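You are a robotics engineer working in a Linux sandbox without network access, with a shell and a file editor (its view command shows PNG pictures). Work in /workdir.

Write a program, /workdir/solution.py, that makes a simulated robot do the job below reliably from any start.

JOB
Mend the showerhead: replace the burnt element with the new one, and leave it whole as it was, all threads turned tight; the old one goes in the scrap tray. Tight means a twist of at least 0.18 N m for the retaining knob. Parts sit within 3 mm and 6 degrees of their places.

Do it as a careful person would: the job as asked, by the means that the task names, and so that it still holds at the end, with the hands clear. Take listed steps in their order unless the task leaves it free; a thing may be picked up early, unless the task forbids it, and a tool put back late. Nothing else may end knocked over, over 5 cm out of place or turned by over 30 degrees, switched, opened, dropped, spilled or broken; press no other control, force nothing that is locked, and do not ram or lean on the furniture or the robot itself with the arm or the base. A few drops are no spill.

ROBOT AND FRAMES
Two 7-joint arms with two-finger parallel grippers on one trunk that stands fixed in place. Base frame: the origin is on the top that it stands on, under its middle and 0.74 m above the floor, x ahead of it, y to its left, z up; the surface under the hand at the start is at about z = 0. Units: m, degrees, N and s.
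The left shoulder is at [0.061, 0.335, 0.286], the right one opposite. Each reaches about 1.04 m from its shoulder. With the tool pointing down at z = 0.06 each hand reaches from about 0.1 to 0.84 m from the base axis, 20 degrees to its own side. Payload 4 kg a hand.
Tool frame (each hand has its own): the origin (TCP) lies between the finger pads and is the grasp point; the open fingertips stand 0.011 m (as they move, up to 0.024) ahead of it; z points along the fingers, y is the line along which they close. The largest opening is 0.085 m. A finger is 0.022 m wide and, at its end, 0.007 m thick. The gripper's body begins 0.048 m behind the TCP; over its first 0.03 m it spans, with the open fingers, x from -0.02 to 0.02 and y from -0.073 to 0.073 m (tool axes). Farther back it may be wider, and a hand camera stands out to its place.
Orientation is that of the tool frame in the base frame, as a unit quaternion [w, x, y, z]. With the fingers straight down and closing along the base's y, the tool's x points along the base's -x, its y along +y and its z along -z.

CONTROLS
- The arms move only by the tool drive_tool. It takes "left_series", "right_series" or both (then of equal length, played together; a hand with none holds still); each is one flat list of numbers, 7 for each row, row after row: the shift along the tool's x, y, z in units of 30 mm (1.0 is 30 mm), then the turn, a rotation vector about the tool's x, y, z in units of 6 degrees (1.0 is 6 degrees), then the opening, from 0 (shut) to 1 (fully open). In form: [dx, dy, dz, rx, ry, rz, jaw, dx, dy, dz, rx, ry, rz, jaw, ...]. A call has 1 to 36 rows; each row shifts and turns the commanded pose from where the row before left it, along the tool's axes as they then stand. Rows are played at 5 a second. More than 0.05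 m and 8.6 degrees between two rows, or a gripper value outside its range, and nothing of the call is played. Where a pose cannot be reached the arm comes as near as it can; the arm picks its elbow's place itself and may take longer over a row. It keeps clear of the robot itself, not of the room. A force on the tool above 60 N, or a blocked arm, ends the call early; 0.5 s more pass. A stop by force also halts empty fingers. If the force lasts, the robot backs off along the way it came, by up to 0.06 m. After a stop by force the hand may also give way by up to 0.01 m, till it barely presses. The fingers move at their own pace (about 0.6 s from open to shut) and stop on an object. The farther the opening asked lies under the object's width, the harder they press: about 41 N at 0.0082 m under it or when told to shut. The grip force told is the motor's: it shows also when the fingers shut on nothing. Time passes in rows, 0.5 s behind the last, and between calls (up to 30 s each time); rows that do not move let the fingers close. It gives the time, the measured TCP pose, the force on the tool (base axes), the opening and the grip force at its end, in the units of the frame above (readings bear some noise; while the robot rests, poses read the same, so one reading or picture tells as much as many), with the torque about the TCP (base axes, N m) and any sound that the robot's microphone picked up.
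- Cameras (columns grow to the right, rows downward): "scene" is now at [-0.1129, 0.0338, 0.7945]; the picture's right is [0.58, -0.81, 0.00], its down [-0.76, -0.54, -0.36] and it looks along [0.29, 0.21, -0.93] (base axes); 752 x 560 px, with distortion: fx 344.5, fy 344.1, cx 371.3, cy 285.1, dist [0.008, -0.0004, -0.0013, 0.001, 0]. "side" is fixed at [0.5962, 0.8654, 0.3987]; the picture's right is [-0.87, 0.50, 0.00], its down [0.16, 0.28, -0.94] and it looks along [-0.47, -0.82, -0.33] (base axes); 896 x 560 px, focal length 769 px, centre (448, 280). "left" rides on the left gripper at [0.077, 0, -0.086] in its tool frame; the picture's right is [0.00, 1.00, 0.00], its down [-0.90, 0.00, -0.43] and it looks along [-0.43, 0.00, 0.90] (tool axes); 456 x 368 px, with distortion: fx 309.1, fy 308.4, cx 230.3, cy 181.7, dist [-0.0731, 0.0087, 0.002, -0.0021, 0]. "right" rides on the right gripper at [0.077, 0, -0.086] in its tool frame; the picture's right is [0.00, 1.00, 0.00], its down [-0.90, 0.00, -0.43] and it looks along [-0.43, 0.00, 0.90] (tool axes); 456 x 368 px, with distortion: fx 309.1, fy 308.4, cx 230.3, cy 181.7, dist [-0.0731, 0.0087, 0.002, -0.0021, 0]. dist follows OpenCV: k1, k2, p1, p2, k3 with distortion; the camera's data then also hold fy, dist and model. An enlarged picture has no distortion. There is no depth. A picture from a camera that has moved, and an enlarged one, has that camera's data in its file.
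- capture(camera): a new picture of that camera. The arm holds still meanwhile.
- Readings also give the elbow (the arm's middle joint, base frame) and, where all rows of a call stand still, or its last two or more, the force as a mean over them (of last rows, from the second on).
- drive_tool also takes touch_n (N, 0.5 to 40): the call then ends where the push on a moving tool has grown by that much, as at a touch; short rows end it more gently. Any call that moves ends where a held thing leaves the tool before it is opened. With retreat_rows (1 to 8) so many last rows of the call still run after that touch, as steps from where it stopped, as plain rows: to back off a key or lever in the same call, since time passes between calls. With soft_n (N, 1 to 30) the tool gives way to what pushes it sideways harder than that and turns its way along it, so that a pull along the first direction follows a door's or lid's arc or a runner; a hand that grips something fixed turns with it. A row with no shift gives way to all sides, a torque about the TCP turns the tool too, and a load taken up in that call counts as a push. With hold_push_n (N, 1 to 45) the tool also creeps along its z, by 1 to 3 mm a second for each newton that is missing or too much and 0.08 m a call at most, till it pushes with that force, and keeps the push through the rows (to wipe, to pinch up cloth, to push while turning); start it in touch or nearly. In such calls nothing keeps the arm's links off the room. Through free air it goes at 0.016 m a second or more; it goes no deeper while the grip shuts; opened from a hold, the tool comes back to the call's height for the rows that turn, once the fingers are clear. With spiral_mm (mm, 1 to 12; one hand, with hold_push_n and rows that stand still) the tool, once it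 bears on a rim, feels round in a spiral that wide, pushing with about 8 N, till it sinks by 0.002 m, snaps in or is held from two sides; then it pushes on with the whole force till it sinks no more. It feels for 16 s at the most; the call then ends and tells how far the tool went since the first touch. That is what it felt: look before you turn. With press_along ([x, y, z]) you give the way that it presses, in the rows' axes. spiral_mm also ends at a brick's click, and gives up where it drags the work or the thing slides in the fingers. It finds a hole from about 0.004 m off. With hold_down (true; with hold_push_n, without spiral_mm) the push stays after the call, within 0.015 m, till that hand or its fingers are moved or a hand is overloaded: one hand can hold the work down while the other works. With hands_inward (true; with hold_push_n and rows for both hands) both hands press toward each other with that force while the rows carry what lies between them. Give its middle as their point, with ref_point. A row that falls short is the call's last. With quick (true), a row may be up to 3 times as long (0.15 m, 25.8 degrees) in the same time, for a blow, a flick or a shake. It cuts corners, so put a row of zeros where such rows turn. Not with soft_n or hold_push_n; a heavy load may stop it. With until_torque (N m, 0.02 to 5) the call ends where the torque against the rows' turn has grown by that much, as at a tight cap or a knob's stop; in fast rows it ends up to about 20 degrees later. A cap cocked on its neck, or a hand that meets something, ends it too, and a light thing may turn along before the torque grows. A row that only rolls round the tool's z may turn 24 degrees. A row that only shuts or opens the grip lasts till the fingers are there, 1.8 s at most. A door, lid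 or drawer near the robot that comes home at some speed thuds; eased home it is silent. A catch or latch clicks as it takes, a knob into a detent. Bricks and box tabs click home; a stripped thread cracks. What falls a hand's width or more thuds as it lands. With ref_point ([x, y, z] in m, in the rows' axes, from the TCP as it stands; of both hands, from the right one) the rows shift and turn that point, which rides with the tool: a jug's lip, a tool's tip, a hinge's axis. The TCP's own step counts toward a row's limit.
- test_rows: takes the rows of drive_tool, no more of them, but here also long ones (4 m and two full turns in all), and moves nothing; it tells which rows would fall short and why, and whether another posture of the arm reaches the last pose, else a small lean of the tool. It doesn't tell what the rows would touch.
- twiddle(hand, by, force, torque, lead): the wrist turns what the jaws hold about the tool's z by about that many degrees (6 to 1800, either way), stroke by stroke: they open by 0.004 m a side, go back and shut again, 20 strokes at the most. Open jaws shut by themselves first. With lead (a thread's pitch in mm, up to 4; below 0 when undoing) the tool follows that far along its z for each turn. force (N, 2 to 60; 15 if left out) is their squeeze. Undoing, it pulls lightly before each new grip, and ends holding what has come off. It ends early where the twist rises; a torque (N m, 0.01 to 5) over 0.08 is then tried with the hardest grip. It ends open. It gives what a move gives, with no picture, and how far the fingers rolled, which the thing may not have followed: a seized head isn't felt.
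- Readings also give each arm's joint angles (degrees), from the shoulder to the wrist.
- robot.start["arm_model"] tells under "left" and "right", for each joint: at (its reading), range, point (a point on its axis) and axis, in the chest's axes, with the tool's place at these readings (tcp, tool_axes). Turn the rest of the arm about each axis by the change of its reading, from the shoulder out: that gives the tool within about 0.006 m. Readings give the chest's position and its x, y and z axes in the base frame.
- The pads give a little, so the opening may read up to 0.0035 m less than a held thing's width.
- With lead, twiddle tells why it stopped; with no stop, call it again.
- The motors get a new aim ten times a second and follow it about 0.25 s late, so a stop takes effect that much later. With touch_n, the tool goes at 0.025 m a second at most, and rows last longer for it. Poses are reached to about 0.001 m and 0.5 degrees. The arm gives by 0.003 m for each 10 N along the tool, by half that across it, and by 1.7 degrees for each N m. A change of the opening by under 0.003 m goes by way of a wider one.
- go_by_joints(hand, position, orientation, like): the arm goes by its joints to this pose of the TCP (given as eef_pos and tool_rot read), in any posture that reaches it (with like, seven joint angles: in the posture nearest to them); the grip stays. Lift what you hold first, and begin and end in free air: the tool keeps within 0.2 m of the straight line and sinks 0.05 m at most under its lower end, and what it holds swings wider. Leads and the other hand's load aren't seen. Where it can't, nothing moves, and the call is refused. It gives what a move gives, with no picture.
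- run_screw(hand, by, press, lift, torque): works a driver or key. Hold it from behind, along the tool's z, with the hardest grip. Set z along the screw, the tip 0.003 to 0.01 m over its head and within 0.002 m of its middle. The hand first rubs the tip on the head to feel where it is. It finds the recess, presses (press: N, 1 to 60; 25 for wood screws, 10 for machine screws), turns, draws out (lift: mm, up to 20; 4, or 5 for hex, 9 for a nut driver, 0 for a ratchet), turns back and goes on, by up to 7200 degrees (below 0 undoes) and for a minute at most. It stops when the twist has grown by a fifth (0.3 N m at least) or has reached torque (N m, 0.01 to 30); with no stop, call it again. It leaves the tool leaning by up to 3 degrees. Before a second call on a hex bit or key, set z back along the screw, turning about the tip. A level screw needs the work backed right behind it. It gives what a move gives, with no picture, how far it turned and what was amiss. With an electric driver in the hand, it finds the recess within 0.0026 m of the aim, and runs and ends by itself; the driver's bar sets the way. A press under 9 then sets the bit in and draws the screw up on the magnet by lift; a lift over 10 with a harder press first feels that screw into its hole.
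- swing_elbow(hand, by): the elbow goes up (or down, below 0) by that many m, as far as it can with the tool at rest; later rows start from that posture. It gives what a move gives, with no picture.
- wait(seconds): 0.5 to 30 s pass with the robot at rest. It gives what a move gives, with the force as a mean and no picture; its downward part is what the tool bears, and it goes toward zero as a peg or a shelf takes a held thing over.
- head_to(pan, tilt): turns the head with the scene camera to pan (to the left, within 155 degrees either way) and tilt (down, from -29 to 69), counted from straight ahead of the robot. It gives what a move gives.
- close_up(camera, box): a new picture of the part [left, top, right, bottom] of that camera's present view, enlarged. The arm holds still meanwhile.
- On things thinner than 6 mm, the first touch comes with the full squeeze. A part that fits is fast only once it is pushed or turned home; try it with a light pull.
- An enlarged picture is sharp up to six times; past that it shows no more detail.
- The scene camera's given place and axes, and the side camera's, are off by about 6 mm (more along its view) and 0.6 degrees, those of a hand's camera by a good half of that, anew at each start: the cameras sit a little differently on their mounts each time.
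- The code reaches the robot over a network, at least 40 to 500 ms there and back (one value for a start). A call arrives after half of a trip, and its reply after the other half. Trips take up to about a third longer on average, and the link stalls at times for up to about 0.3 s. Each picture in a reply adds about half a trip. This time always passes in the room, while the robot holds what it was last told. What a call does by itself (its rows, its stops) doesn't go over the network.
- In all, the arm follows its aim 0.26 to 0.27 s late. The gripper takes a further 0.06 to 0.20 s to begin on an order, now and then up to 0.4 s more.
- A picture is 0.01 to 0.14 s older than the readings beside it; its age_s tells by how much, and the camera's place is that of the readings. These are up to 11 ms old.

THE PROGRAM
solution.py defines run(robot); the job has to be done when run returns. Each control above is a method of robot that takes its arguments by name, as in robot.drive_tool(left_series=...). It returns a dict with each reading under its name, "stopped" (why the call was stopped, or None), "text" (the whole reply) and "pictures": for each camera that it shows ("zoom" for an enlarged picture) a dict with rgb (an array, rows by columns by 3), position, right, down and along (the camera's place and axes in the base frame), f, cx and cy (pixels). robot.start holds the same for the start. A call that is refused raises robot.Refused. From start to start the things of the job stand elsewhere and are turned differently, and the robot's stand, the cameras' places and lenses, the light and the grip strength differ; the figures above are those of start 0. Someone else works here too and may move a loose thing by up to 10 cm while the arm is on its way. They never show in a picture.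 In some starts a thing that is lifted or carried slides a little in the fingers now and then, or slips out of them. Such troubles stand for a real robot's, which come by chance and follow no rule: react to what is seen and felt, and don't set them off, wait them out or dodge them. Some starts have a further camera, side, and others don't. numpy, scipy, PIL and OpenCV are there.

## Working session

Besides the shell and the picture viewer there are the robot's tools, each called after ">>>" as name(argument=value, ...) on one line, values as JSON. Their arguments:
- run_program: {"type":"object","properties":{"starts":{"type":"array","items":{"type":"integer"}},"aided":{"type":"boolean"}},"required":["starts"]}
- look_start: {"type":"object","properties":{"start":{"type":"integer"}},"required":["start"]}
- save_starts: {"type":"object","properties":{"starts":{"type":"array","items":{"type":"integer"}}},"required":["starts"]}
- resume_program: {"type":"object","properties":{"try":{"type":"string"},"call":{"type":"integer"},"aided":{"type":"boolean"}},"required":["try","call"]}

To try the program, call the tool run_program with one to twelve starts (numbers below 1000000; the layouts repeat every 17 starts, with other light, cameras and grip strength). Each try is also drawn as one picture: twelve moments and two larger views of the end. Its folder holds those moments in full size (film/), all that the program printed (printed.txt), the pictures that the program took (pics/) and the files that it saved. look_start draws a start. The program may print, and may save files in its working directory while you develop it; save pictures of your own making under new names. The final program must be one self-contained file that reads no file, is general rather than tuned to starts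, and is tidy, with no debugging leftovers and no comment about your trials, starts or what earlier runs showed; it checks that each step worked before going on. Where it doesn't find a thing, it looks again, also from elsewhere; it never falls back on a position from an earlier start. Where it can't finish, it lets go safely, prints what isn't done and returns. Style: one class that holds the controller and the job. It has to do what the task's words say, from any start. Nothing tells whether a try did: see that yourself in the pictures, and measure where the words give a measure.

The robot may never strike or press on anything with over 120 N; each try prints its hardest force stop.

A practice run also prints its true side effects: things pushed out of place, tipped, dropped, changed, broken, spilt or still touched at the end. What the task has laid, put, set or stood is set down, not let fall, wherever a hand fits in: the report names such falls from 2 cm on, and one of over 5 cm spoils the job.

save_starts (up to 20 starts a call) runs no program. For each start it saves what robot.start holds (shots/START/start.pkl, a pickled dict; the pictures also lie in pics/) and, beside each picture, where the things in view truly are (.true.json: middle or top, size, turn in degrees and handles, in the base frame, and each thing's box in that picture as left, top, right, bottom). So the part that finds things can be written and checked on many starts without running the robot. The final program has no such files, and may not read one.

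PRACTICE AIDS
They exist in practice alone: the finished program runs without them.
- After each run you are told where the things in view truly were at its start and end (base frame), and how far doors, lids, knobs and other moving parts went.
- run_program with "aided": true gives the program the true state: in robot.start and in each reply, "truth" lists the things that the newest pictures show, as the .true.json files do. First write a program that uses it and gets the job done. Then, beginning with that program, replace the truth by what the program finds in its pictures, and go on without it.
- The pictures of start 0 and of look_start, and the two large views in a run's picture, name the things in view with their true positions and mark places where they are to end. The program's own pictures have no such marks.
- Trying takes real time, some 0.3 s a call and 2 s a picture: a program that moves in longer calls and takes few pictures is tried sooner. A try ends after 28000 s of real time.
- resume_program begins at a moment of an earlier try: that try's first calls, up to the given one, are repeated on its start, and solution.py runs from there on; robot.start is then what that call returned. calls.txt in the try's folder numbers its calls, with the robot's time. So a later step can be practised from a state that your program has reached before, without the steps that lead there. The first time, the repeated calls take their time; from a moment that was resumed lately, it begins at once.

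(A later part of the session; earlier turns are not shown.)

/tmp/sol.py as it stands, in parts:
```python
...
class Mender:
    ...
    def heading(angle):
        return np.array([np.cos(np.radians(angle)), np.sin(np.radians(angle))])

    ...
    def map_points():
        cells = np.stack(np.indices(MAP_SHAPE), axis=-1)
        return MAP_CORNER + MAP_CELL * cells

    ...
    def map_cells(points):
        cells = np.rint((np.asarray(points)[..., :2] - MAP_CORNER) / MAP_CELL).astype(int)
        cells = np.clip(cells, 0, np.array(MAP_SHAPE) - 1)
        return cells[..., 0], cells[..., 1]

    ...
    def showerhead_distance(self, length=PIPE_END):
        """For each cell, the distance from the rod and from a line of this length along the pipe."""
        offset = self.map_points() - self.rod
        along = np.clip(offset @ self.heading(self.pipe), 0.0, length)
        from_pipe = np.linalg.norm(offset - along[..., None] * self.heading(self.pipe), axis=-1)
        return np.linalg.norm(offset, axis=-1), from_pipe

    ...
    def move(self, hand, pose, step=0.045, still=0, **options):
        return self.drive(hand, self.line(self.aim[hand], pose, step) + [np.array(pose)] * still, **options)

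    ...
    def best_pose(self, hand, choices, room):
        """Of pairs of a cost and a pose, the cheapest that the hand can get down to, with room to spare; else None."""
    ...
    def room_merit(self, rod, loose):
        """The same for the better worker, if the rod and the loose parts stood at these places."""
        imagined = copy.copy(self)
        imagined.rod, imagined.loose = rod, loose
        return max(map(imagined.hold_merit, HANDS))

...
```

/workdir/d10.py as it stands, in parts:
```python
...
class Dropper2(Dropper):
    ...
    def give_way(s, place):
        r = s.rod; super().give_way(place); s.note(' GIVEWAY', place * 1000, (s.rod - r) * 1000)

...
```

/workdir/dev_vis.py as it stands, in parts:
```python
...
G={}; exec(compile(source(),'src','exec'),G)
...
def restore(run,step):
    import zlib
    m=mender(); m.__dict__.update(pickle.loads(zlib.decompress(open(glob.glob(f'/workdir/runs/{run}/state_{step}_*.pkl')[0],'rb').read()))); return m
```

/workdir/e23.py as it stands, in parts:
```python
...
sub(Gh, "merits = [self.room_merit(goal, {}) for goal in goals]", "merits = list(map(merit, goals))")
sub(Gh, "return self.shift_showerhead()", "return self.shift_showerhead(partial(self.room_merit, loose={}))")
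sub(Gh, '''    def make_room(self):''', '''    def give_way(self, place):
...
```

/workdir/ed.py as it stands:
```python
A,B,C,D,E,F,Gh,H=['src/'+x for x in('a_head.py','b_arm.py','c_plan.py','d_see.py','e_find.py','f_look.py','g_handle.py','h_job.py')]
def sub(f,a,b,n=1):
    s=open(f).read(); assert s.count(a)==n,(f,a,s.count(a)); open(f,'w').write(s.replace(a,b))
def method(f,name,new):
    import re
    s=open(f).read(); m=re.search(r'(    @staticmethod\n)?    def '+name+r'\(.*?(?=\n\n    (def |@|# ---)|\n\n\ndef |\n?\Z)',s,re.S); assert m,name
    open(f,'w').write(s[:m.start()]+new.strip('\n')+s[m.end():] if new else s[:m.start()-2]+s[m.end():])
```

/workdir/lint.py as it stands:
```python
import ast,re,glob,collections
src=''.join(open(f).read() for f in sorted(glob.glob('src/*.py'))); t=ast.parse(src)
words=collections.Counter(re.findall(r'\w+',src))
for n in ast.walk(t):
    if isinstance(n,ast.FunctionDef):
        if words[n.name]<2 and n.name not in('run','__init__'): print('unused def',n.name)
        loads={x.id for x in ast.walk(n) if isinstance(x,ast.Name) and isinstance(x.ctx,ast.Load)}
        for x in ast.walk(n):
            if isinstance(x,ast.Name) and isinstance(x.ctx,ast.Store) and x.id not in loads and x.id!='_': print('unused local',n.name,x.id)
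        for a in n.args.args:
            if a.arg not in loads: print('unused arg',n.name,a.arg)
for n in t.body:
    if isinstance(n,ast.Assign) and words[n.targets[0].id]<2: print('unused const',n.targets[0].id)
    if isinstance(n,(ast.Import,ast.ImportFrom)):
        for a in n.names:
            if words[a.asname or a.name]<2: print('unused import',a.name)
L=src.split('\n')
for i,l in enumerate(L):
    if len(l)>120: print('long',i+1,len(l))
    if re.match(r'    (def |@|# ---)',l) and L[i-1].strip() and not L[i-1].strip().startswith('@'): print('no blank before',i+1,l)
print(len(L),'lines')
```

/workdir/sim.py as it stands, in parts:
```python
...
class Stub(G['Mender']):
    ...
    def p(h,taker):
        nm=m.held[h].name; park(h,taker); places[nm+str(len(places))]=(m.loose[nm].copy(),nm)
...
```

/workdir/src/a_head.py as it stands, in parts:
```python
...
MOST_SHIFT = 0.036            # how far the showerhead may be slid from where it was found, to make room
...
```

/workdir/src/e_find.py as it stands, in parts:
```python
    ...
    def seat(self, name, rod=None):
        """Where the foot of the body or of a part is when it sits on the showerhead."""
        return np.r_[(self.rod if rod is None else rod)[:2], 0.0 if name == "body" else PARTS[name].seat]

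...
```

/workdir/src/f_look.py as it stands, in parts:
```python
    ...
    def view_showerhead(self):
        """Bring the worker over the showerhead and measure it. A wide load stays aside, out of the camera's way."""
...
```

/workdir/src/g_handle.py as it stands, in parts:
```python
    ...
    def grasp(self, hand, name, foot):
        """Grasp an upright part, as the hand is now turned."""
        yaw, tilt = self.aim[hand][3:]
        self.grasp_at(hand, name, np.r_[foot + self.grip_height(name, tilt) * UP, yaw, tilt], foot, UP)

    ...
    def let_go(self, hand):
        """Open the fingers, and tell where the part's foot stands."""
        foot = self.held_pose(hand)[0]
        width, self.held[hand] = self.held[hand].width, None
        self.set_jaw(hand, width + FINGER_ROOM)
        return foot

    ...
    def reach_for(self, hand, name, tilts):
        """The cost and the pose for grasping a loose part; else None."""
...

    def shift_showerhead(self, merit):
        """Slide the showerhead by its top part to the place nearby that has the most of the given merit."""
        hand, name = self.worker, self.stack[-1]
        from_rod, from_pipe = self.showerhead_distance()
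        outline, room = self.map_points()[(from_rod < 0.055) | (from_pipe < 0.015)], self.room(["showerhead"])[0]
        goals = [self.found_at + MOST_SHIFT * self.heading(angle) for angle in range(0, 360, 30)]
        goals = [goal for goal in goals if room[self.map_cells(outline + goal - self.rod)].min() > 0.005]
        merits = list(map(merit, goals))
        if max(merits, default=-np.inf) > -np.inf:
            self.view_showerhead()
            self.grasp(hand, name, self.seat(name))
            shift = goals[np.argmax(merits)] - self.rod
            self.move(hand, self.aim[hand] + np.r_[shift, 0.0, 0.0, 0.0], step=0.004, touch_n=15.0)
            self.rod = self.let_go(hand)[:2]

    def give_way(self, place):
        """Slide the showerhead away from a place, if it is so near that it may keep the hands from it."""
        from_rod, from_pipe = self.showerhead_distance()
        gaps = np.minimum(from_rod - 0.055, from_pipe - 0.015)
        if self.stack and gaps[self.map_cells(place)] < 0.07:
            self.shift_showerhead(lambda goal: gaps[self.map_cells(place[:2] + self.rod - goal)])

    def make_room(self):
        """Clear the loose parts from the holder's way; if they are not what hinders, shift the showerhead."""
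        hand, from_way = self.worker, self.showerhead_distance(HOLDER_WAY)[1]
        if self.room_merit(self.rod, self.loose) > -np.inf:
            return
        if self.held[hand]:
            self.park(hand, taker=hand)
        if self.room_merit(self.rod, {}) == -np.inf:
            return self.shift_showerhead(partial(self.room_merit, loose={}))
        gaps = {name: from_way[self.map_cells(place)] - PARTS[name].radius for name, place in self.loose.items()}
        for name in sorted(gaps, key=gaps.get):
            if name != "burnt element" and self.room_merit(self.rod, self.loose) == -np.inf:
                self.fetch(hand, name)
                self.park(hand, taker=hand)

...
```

```bash
cd /workdir; for d in runs/037_*; do echo == $d; grep -E "DROP|GIVEWAY|TILTED|TROUBLE|GAVEUP|CRASH|LOST" $d/log.txt | grep -v "TROUBLE dropped" | cut -c1-170 | sed 's/  */ /g; s/from \[[^]]*\] //' | head -24; done | head -c 14000
```

```text
== runs/037_start248
122 277.2 DROP knob step 2 rod [186.4 -66.9] ([0.116, 0.018, 0.009], 0)
192 377.8 DROP knob step 4 rod [186.1 -66. ] ([0.11, -0.058, 0.009], 0)
223 418.0 GIVEWAY [110.6 -57.1 2. ] [35.3 1.9]
223 418.0 TROUBLE neither hand can get at the knob
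239 447.9 TILTED knob 40.0
285 544.1 TILTED rose -40.0
328 617.7 TILTED strainer -40.0
349 661.7 TROUBLE the fingers missed the strainer
350 666.2 TILTED strainer 40.0
== runs/037_start249
122 283.8 DROP knob step 2 rod [ 191.8 -120.4] ([0.123, -0.12, 0.009], 0)
156 335.0 GIVEWAY [ 121.9 -120.4 2. ] [38.5 2.3]
156 335.0 TROUBLE neither hand can get at the knob
205 421.6 DROP knob step 4 rod [ 230.9 -117.9] ([0.223, -0.201, 0.009], 0)
279 536.1 TILTED knob 40.0
322 621.5 TILTED rose -30.0
373 705.9 TILTED strainer 30.0
== runs/037_start250
126 256.8 DROP knob step 2 rod [176.2 -87.2] ([0.121, -0.156, 0.009], 0)
196 339.6 DROP knob step 4 rod [176.3 -87.5] ([0.209, -0.01, 0.009], 0)
248 401.9 TILTED knob 40.0
291 473.7 TILTED rose 40.0
303 489.7 LOST left rose 0.0
303 489.7 TROUBLE the left arm was stopped: stopped in row 9 (left hand): the held thing left the tool; the commanded pose is now the measured one
320 507.6 TILTED rose 30.0
363 570.7 TILTED strainer -40.0
== runs/037_start251
125 244.7 DROP knob step 2 rod [183.4 160.1] ([0.135, 0.219, 0.009], 0)
156 273.0 GIVEWAY [135.9 219.1 2. ] [ 20. -28.8]
156 273.0 TROUBLE neither hand can get at the knob
165 284.3 GIVEWAY [135.9 219.1 2. ] [-0.7 -0.4]
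165 284.3 TROUBLE neither hand can get at the knob
174 295.7 GIVEWAY [135.9 219.1 2. ] [0.2 0.5]
174 295.7 TROUBLE neither hand can get at the knob
175 297.9 GAVEUP None {}
== runs/037_start252
123 240.0 DROP knob step 2 rod [189.7 48.3] ([0.13, 0.1, 0.009], 0)
193 318.1 DROP knob step 4 rod [189.7 48.5] ([0.284, 0.043, 0.009], 0)
245 373.9 TILTED knob 40.0
289 447.3 TILTED rose -30.0
332 505.9 TILTED strainer -40.0
== runs/037_start253
125 279.9 DROP knob step 2 rod [139.3 93.1] ([0.135, 0.018, 0.009], 0)
162 332.1 GIVEWAY [136. 18. 2.] [ 7. 32.3]
162 332.1 TROUBLE neither hand can get at the knob
196 386.4 DROP knob step 4 rod [145.6 125.3] ([0.166, 0.198, 0.009], 0)
227 428.2 GIVEWAY [166.8 198.6 2. ] [ 0.5 -70.8]
227 428.2 TROUBLE neither hand can get at the knob
243 458.7 TILTED knob -40.0
293 540.2 TILTED rose -30.0
336 615.4 TILTED strainer 30.0
== runs/037_start254
102 258.3 LOST right knob 0.0
103 258.3 LOST right knob 0.0
104 258.3 LOST right knob 0.0
105 260.9 LOST right knob 0.0
105 260.9 TROUBLE the right arm was stopped: stopped in row 1 (right hand): the held thing left the tool; the commanded pose is now the measured one
146 315.6 DROP knob step 2 rod [167.1 189.8] ([0.24, 0.207, 0.016], 90)
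177 362.5 GIVEWAY [240.7 207.5 2. ] [-16.1 -31. ]
177 362.5 TROUBLE neither hand can get at the fallen knob
247 492.1 DROP knob step 4 rod [151.1 158.3] ([0.222, 0.097, 0.009], 0)
299 578.1 TILTED knob 40.0
342 663.1 TILTED rose 40.0
385 745.0 TILTED strainer 30.0
== runs/037_start255
158 295.8 DROP knob step 2 rod [126.8 192. ] ([0.052, 0.165, 0.009], 0)
233 409.8 DROP knob step 4 rod [126.6 192. ] ([0.104, 0.132, 0.016], 90)
271 464.6 GIVEWAY [103.3 132. 2. ] [17.6 38.8]
271 464.6 TROUBLE neither hand can get at the fallen knob
323 557.4 TILTED knob -30.0
355 601.7 TROUBLE the right hand can not get at the showerhead
356 606.0 TROUBLE neither hand can get at the showerhead
356 606.0 TROUBLE neither hand can get at the showerhead
356 606.0 GAVEUP None {}
== runs/037_start256
126 250.7 DROP knob step 2 rod [246.8 -70.2] ([0.239, -0.157, 0.009], 0)
218 364.8 DROP knob step 4 rod [246.7 -70.4] ([0.168, -0.089, 0.009], 0)
277 445.5 TILTED knob -30.0
320 507.5 TILTED rose 30.0
363 575.9 TILTED strainer 40.0
== runs/037_start257
131 257.7 DROP knob step 2 rod [ 226.2 -116.7] ([0.15, -0.144, 0.009], 0)
229 378.1 DROP knob step 4 rod [ 226. -116.8] ([0.316, -0.174, 0.009], 180)
301 488.1 TILTED knob 40.0
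345 563.9 TILTED rose 40.0
389 629.1 TILTED strainer -30.0
== runs/037_start258
124 244.7 DROP knob step 2 rod [173.8 97.6] ([0.223, 0.155, 0.009], 0)
155 274.6 GIVEWAY [222.8 155.1 2. ] [ -2.2 -29.6]
155 274.6 TROUBLE neither hand can get at the knob
203 336.6 DROP knob step 4 rod [171.1 67.9] ([0.122, 0.13, 0.009], 0)
255 397.8 TILTED knob -40.0
298 463.4 TILTED rose 40.0
342 531.4 TILTED strainer -30.0
== runs/037_start259
127 261.2 DROP knob step 2 rod [ 280. -103.3] ([0.262, 0.009, 0.009], 180)
219 409.9 DROP knob step 4 rod [ 279.7 -103.4] ([0.21, -0.14, 0.009], 0)
271 469.9 TILTED knob 30.0
316 539.8 TILTED rose 40.0
359 603.1 TILTED strainer -30.0
```

```bash
cd /workdir && for s in 248 250; do echo == $s; sed -n '/TILTED rose/,$p' runs/037_start$s/log.txt | cut -c1-190 | sed 's/  */ /g' | head -50; done; echo == 249;  sed -n '/TILTED rose/,/STEP 8/p' runs/037_start249/log.txt | cut -c1-190 | sed 's/  */ /g' | head -20
```

```text
== 248
285 544.1 TILTED rose -40.0
288 548.0 see rose [124.9 68.6 0.2] moved [ 0.6 -0.3 0.2] 0.89 85 err [-0.1 -0.4 0.2]
291 555.0 graspat right rose [124.9 68.6 64.2 255.8 -40. ] 0.0315 [0.1, 0.0, -0.5]
291 555.0 grasp right rose [255.8 -40. ] [41. 0. 49.3] 0.0315 [0.1, 0.0, -0.5]
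296 559.5 held rose [41.1 -0.7 49.6] -40.0 err [-0.8 0.3 0.3]
298 566.7 lower [105.8 90. 64.4] [243.9 -40. ] -0.1 [0.9, -0.2, 0.7]
299 568.4 letgo rose [105.2 89.8 -0.1]
302 571.7 see rose [106.7 89.5 0.2] moved [ 1.5 -0.3 0.2] 0.94 142 err [ 0.7 -0.5 0.2]
305 579.1 graspat right rose [106.7 89.5 63.2 243.9 0. ] 0.0316 [-0.2, -0.2, 0.7]
305 579.1 grasp right rose [243.9 0. ] [ 0.2 -0. 63.3] 0.0316 [-0.2, -0.2, 0.7]
311 584.5 held rose [ 0.5 -0.7 63.2] 0.0 err [-0.8 0.5 -0.1]
313 591.6 lower [125.3 69.2 63.2] [240.8 0. ] 0.2 [-0.2, 0.5, -0.5]
314 593.3 letgo rose [125.4 69.8 0.2]
314 593.3 FOUND {'new element': array([206.4, 168.8, 2. ]), 'knob': array([ 354.7, -179.5, 0. ]), 'rose': array([125.4, 69.8, 0. ])}
314 593.3 STEP 8 strainer right
317 596.5 see body [222. -65. -0.1] moved [-0. -0.5 -0.1] 0.9 138 err [-0.1 -0.3 -0.1]
320 604.0 graspat right strainer [222. -65. 111. 224.7 0. ] 0.0221 [-0.4, 0.1, -0.3]
320 604.0 grasp right strainer [224.7 0. ] [-0.1 -0. 29.9] 0.0221 [-0.4, 0.1, -0.3]
325 609.3 held strainer [ 0. -0.7 29.9] 0.0 err [0.2 0.4 0.5]
327 616.2 lower [ 415.1 -115.7 29.9] [191.2 0. ] -0.2 [0.3, -0.5, 0.7]
328 617.7 letgo strainer [ 415.7 -115.1 -0.2]
328 617.7 TILTED strainer -40.0
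331 623.4 see strainer [ 415.4 -116.1 -0.4] moved [-0.2 -1. -0.4] 0.91 77 err [-0.6 -0.1 -0.4]
334 630.3 graspat right strainer [ 415.4 -116.1 30.1 281.2 -40. ] 0.0217 [0.5, 0.7, -0.1]
334 630.3 grasp right strainer [281.2 -40. ] [19.1 -0. 22.6] 0.0217 [0.5, 0.7, -0.1]
339 640.2 held strainer [19.7 -0.7 22.8] -40.0 err [ 0. 0.2 -0.2]
341 647.2 lower [ 244.3 -534.6 30.1] [ 97.1 -40. ] -0.2 [0.2, -0.4, 1.0]
342 648.9 letgo strainer [ 244.8 -534.2 -0.2]
345 652.4 see strainer [ 243.5 -534.4 -0.2] moved [-1.3 -0.2 -0.2] 0.97 93 err [-0.5 -0.4 -0.2]
349 661.7 TROUBLE the fingers missed the strainer
350 666.2 TILTED strainer 40.0
353 669.6 NOSEE strainer [ 257.2 -524. -1. ] moved [12.3 10.3 -1. ] 0.0 0 err [ 43.2 -74. -1. ]
357 673.3 find strainer [ 213.8 -448.2 -2.9] 0.89 93
360 680.4 see strainer [ 213. -449.7 -0.3] moved [-0.8 -1.6 -2.3] 0.96 93 err [-1. 0.3 -0.3]
363 688.0 graspat right strainer [ 213. -449.7 30.5 97.1 -15. ] 0.0219 [0.1, 0.9, 1.0]
363 688.0 grasp right strainer [ 97.1 -15. ] [ 8.5 -0. 30.1] 0.0219 [0.1, 0.9, 1.0]
368 693.5 held strainer [ 8.9 -0.7 30.2] -15.0 err [ 0.3 0.2 -0.1]
370 700.5 lower [ 254. -504.7 31.5] [118.1 -15. ] -0.2 [0.5, -0.3, 0.8]
371 702.0 letgo strainer [ 254.8 -505. -0.2]
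374 704.9 see strainer [ 253.5 -505.3 -0.1] moved [-1.3 -0.3 -0.1] 0.97 93 err [-0.5 -0.3 -0.1]
377 712.4 graspat right strainer [ 253.5 -505.3 29. 118.1 0. ] 0.0222 [0.5, 0.0, 0.2]
377 712.4 grasp right strainer [118.1 0. ] [-0.3 0. 29.1] 0.0222 [0.5, 0.0, 0.2]
383 719.5 held strainer [ 0.1 -0.7 29.2] -0.0 err [0.3 1.1 0.2]
385 726.5 lower [ 415. -115.7 29.2] [191.2 -0. ] 0.0 [0.1, 0.1, 1.3]
386 728.2 letgo strainer [ 415.3 -114.4 0. ]
386 728.2 FOUND {'new element': array([206.4, 168.8, 2. ]), 'knob': array([ 354.7, -179.5, 0. ]), 'rose': array([125.4, 69.8, 0. ]), 'strainer': array([ 415.3, -114.4, 0. ])}
386 728.2 END 9
== 250
291 473.7 TILTED rose 40.0
294 476.7 see rose [ 401.3 -210.7 0.2] moved [ 1. -0.2 0.2] 0.98 92 err [ 0.3 -0.7 0.2]
297 482.8 graspat left rose [ 401.3 -210.7 64.2 142.2 40. ] 0.0314 [-0.4, -0.4, 0.2]
297 482.8 grasp left rose [142.2 40. ] [-39.8 -0. 48.8] 0.0314 [-0.4, -0.4, 0.2]
302 486.4 held rose [-40. 0.6 48.5] 40.0 err [-0.7 -0.3 0.4]
303 489.7 HEARD ['heard: thud']
303 489.7 STOP stopped in row 9 (left hand): the held thing left the tool; the commanded pose is now the measured one [[0.3989, -0.2089, 0.0916], [0.3398, -0.5597, 0.2992]]
303 489.7 LOST left rose 0.0
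303 489.7 TROUBLE the left arm was stopped: stopped in row 9 (left hand): the held thing left the tool; the commanded pose is now the measured one
304 490.7 letgo rose [ 398.8 -209.9 28.7]
308 495.8 NOSEE rose [176.8 -87.2 66. ] moved [0.6 0.4 0. ] 0.41 135 err [-221.2 120.8 66. ]
309 495.8 NOTONROD rose 0.44 134 
312 499.0 NOSEE rose [177.3 -86.6 66. ] moved [1.1 1. 0. ] 0.45 136 err [-220.7 121.4 66. ]
313 499.0 NOTONROD rose 0.45 135 
316 503.6 NOSEE rose [175.6 -88. 66. ] moved [-0.7 -0.4 -0. ] 0.43 136 err [-222.4 120. 66. ]
317 503.6 NOTONROD rose 0.43 137 
320 507.6 find rose [ 398.6 -208.5 -0.3] 0.92 144
320 507.6 TILTED rose 30.0
323 510.9 see rose [ 398.9 -208.4 0.3] moved [ 0.3 0.1 -1.7] 0.98 108 err [ 0.9 -0.4 0.3]
326 517.5 graspat left rose [ 398.9 -208.4 65.1 142.2 30. ] 0.0312 [0.1, 0.9, 0.4]
326 517.5 grasp left rose [142.2 30. ] [-32.5 0. 57.8] 0.0312 [0.1, 0.9, 0.4]
331 521.1 held rose [-32.7 0.6 57.6] 30.0 err [-0.4 -0.4 0.1]
333 527.0 lower [ 400. -209.2 66.2] [142.2 30. ] 0.3 [0.1, 0.9, -0.4]
334 528.5 letgo rose [ 400.5 -209.8 0.3]
337 531.3 see rose [ 401.7 -208.9 -0.1] moved [ 1.1 0.9 -0.1] 0.95 142 err [ 0.7 0.1 -0.1]
340 537.7 graspat left rose [ 401.7 -208.9 63. 142.2 0. ] 0.0313 [-0.2, -0.4, -0.5]
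340 537.7 grasp left rose [142.2 0. ] [-1. 0. 63.8] 0.0313 [-0.2, -0.4, -0.5]
346 542.1 held rose [-1.6 0.6 63.7] 0.0 err [-0. -0.4 0.5]
348 548.2 lower [ 401.6 -210.5 63.7] [142.2 0. ] 0.1 [-0.3, 0.7, 0.9]
349 549.4 letgo rose [ 401.8 -209.3 0.1]
349 549.4 FOUND {'new element': array([221.1, 52.4, 2. ]), 'knob': array([300.6, 34.2, 0. ]), 'rose': array([ 401.8, -209.3, 0. ])}
349 549.4 STEP 8 strainer left
352 552.5 see body [176.9 -86.6 -0.1] moved [ 0.6 0.9 -0.1] 0.9 138 err [ 0.8 0.2 -0.1]
355 558.8 graspat left strainer [176.9 -86.6 111. 125.9 0. ] 0.0216 [0.4, 0.4, 0.3]
355 558.8 grasp left strainer [125.9 0. ] [ 0.1 0. 29. ] 0.0216 [0.4, 0.4, 0.3]
360 563.6 held strainer [-0.1 0.7 29. ] 0.0 err [-0.3 -0.5 -0.2]
362 569.4 lower [385.3 50.6 29. ] [159.2 0. ] -0.1 [0.1, 0.4, 1.5]
363 570.7 letgo strainer [384.8 50.1 -0.1]
363 570.7 TILTED strainer -40.0
366 574.3 see strainer [385.4 50.7 -0.3] moved [ 0.6 0.6 -0.3] 0.92 78 err [ 0.4 -0.3 -0.3]
369 580.2 graspat left strainer [385.4 50.7 30.1 159.2 -40. ] 0.0213 [0.1, -0.9, 2.8]
369 580.2 grasp left strainer [159.2 -40. ] [19. -0. 22.6] 0.0213 [0.1, -0.9, 2.8]
374 583.9 held strainer [18.5 0.5 23.2] -40.0 err [-0.2 0.1 -0.1]
376 589.6 lower [370.8 85.2 29.6] [161.7 -40. ] -0.0 [0.5, 1.1, 0.5]
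377 590.9 letgo strainer [369.5 85.4 -0. ]
380 593.9 see strainer [371. 86.6 -0.2] moved [ 1.4 1.2 -0.2] 0.97 93 err [ 1. 0.6 -0.2]
383 600.4 graspat left strainer [371. 86.6 29. 161.7 0. ] 0.0215 [-0.2, -1.1, 0.0]
383 600.4 grasp left strainer [161.7 0. ] [ 0.2 0. 28.7] 0.0215 [-0.2, -1.1, 0.0]
389 604.8 held strainer [-0.6 0.7 28.9] 0.0 err [-0. -1.1 0. ]
391 610.4 lower [385.8 50.4 28.9] [159.2 0. ] 2.6 [-0.5, -0.2, 0.7]
== 249
322 621.5 TILTED rose -30.0
325 624.9 see rose [327.6 49.6 -0.2] moved [-0.2 -1.4 -0.2] 0.94 86 err [-0.4 -0.4 -0.2]
328 632.0 graspat right rose [327.6 49.6 64.9 199.6 -30. ] 0.0317 [0.5, 0.3, -0.6]
328 632.0 grasp right rose [199.6 -30. ] [32.6 -0. 55.3] 0.0317 [0.5, 0.3, -0.6]
333 636.4 held rose [32.9 0. 55.7] -30.0 err [ 0.5 0.4 -0.7]
335 643.6 lower [329.3 49.8 64.7] [199.6 -30. ] -0.6 [0.5, 0.4, -0.3]
336 645.1 letgo rose [330.4 49.6 -0.6]
339 648.3 see rose [329.7 49.9 -0.1] moved [-0.7 0.3 -0.1] 0.96 142 err [-0.3 -0.1 -0.1]
342 655.9 graspat right rose [329.7 49.9 63. 199.6 0. ] 0.0321 [-0.3, 0.0, 0.6]
342 655.9 grasp right rose [199.6 0. ] [-0.6 0. 62.2] 0.0321 [-0.3, 0.0, 0.6]
346 660.7 REFUSED go_by_joints it found no way there; nothing moved
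347 660.7 REFUSED go_by_joints it found no way there; nothing moved
348 660.7 REFUSED go_by_joints it found no way there; nothing moved
349 660.7 REFUSED go_by_joints it found no way there; nothing moved
350 660.7 REFUSED go_by_joints it found no way there; nothing moved
351 660.7 REFUSED go_by_joints it found no way there; nothing moved
352 660.7 REFUSED go_by_joints it found no way there; nothing moved
356 668.9 held rose [-0. -0. 62.5] 0.0 err [ 0.4 -1. 0.6]
358 676.2 lower [ 540. -515. 62.5] [138.9 0. ] 0.0 [-1.0, 0.3, 0.4]
359 677.9 letgo rose [ 539. -515. 0.]
```

```bash
cd /workdir && cat > e24.py <<'EOF'
from ed import *
method(Gh, 'shift_showerhead', '''
    def shift_showerhead(self, bonus=lambda goal: 0.0):
        """Slide the showerhead by its top part to the place nearby where the hands have the most room."""
        hand, name = self.worker, self.stack[-1]
        from_rod, from_pipe = self.showerhead_distance()
        outline, room = self.map_points()[(from_rod < 0.055) | (from_pipe < 0.015)], self.room(["showerhead"])[0]
        goals = [self.found_at + MOST_SHIFT * self.heading(angle) for angle in range(0, 360, 30)]
        goals = [goal for goal in goals if room[self.map_cells(outline + goal - self.rod)].min() > 0.005]
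        merits = [self.room_merit(goal, {}) + bonus(goal) for goal in goals]
        if max(merits, default=-np.inf) > -np.inf:
            self.view_showerhead()
            self.grasp(hand, name, self.seat(name))
            shift = goals[np.argmax(merits)] - self.rod
            self.move(hand, self.aim[hand] + np.r_[shift, 0.0, 0.0, 0.0], step=0.004, touch_n=15.0)
            self.rod = self.let_go(hand)[:2]
''')
sub(Gh, "return self.shift_showerhead(partial(self.room_merit, loose={}))", "return self.shift_showerhead()")
sub(Gh, "self.shift_showerhead(lambda goal: gaps[", "self.shift_showerhead(lambda goal: 200.0 * gaps[")
EOF
python e24.py; python lint.py; cat > t48.py <<'EOF'
from dev_vis import *
import time
for run,step,place,axis in (('036_start236',3,None,None),('036_start241',3,[.123,.036],-1),('036_start243',3,None,None),('037_start255',4,[.1033,.132],0),('037_start251',3,None,None),('037_start248',5,None,None),('037_start249',3,None,None),('037_start258',3,None,None),('037_start253',3,None,None)):
    m=restore(run,step)
    if place: m.loose['knob']=np.r_[place,.002]
    def show():
        if axis is not None: return [bool(m.best_pose(h,c(h,'knob',m.loose['knob']+l*G['UP'],-G['UP'] if axis else np.array([1.,0,0])),m.room(w))) for h in ('left','right') for c,w,l in((m.turning_choices,['knob'],0),(m.lifting_choices,['knob','clutter'],.01))]
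        return [bool(m.reach_for(h,'knob',G['GRASP_TILTS'])) for h in ('left','right')]
    a=show()
    m.view_showerhead=lambda:0; m.grasp=lambda *a:0; sh=[]; m.move=lambda h,p,**k: sh.append(p[:2]-m.aim[h][:2]); m.let_go=lambda h:m.rod+sh[0]
    t=time.time(); m.give_way(m.loose['knob']); print(run,a,sh,round(time.time()-t,1),show(),round(m.room_merit(m.rod,{}),2))
EOF
OMP_NUM_THREADS=1 python t48.py; nproc; tail -12 sim.py; tail -8 sim2.py
```

```text
2181 lines
036_start236 [True, False] [array([-0.0126,  0.0329])] 2.4 [True, True] 4.42
036_start241 [False, False, False, False] [array([0.0173, 0.0355])] 3.2 [True, True, True, True] 4.42
036_start243 [True, False] [array([-0.033 , -0.0198])] 1.7 [True, True] 3.97
037_start255 [False, False, False, False] [array([0.0301, 0.0258])] 0.6 [True, True, True, True] 1.77
037_start251 [False, False] [array([ 0.0207, -0.03  ])] 2.9 [True, False] 4.4
037_start248 [False, False] [array([0.035, 0.002])] 3.5 [True, True] 4.4
037_start249 [False, False] [array([0.0386, 0.0029])] 3.1 [True, True] 2.77
037_start258 [False, False] [array([-0.0021, -0.0298])] 1.9 [True, True] 4.41
037_start253 [False, False] [array([0.0058, 0.0324])] 2.3 [True, True] 4.42
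2
        nm=m.held[h].name; park(h,taker); places[nm+str(len(places))]=(m.loose[nm].copy(),nm)
    m.park=p
    t0=time.time(); print(n,end=' '); m.mend(); print('   ',m.worker,round(w.t),'s',w.calls,'calls',round(time.time()-t0),'cpu',w.gap,*m.log)
    H=m.ground; im=cv2.applyColorMap(np.uint8(np.sqrt(H/.27)*255),cv2.COLORMAP_TURBO); im[m.open_at[0]&(H==0)]=(255,255,255); im=cv2.resize(im,None,fx=2,fy=2)
    px=lambda q:tuple(int(x) for x in ((q[:2]-G['MAP_CORNER'])/.0025)[::-1])
    cv2.circle(im,px(m.rod),22,(0,0,255),2); cv2.line(im,px(m.rod),px(m.rod+.28*m.heading(m.pipe)),(0,0,255),2)
    for f,nm in places.values(): cv2.circle(im,px(f),int(PARTS[nm].radius/.0025),(255,0,0),-1)
    return np.ascontiguousarray(im[::-1,::-1])
if __name__=='__main__':
    from sheet import sheet
    ns=[int(a) for a in sys.argv[1:]] or list(range(17))
    sheet([one(n) for n in ns],'v/a.png',4,480,labels=ns)
    m.do_step=do_step; out=io.StringIO()
    try:
        with contextlib.redirect_stdout(out): m.mend()
    except Exception as e: out.write('CRASH '+repr(e)+'\n')
    L=out.getvalue().strip().split('\n'); print(seed,'map',n,name,'step',step,info[0],m.worker,round(w.t),w.gap[0],'OK' if 'mended' in L[-1] else 'FAIL',*sorted(set(L[:-1])),L[-1][:50] if 'mended' not in L[-1] else '',flush=True)
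    return m,w
if __name__=='__main__':
    for s in sys.argv[2:]: trial(int(s),sys.argv[1])
```

```bash
cd /workdir && ls && wc -l src/*.py
```

```text
cam.py
d1.py
d10.py
d2.py
d3.py
d4.py
d5.py
d6.py
d7.py
d8.py
d9.py
dev_truth.py
dev_vis.py
e1.py
e10.py
e11.py
e12.py
e13.py
e14.py
e15.py
e16.py
e17.py
e18.py
e19.py
e2.py
e20.py
e21.py
e22.py
e23.py
e24.py
e3.py
e4.py
e5.py
e6.py
e7.py
e8.py
e9.py
ed.py
fal.py
final_v1.py
final_v2.py
final_v3.py
kin.py
layouts.py
lib.py
lint.py
log.txt
mk.sh
mkdev.sh
mkmaps.py
mock.py
mount3.npy
p1.py
p2.py
p3.py
p4.py
p5.py
pics
runs
s1.txt
s2.txt
sheet.py
shots
sim.py
sim2.py
sim3.py
solution.py
src
src_0
src_v2
src_v3
start0
summ.py
t1.py
t10.py
t11.py
t12.py
t13.py
t14.py
t15.py
t16.py
t17.py
t18.py
t19.py
t2.py
t20.py
t21.py
t22.py
t23.py
t24.py
t25.py
t26.py
t27.py
t28.py
t29.py
t3.py
t30.py
t31.py
t32.py
t33.py
t34.py
t35.py
t36.py
t37.py
t38.py
t39.py
t4.py
t40.py
t41.py
t42.py
t43.py
t44.py
t45.py
t46.py
t47.py
t48.py
t5.py
t6.py
t7.py
t8.py
t9.py
v
   163 src/a_head.py
   325 src/b_arm.py
   200 src/c_plan.py
   245 src/d_see.py
   308 src/e_find.py
   256 src/f_look.py
   456 src/g_handle.py
   227 src/h_job.py
  2180 total
```

```bash
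cd /workdir && cp -r src src_v4 && cat src/*.py > solution.py && python lint.py; (OMP_NUM_THREADS=1 timeout 500 python sim.py 0 1 2 > s1.txt 2>&1 &) ; OMP_NUM_THREADS=1 timeout 500 python sim2.py part 1 2 3 > s2.txt 2>&1; tail -n 12 s1.txt s2.txt
```

```text
2181 lines
==> s1.txt <==
0 The showerhead is mended.
    right 661 s 390 calls 7 cpu (0.0075, 'right', 211) 34jjj calr4 197jjj 18 19 21 51jjj call4 69jj 23 22 22 176jjj
1 The showerhead is mended.
    right 552 s 309 calls 6 cpu (0.0324, 'right', 277) 34jjj calr4 163jjj 18 18 21 47jjj 25 23 21 21 154jjj
2 The showerhead is mended.
    right 562 s 310 calls 6 cpu (0.0356, 'right', 282) 35jjj calr4 163jjj 18 19 22 48jjj 26 23 23 22 156jjj

==> s2.txt <==
1 map 28 strainer step 8 [ 0.341 -0.283  0.   ] right 575 0.0272 OK 
2 map 37 chamber step 7 [ 0.148 -0.148  0.   ] right 569 0.0297 OK 
3 map 36 new element step 6 [0.173 0.274 0.   ] right 577 0.0266 OK 
```

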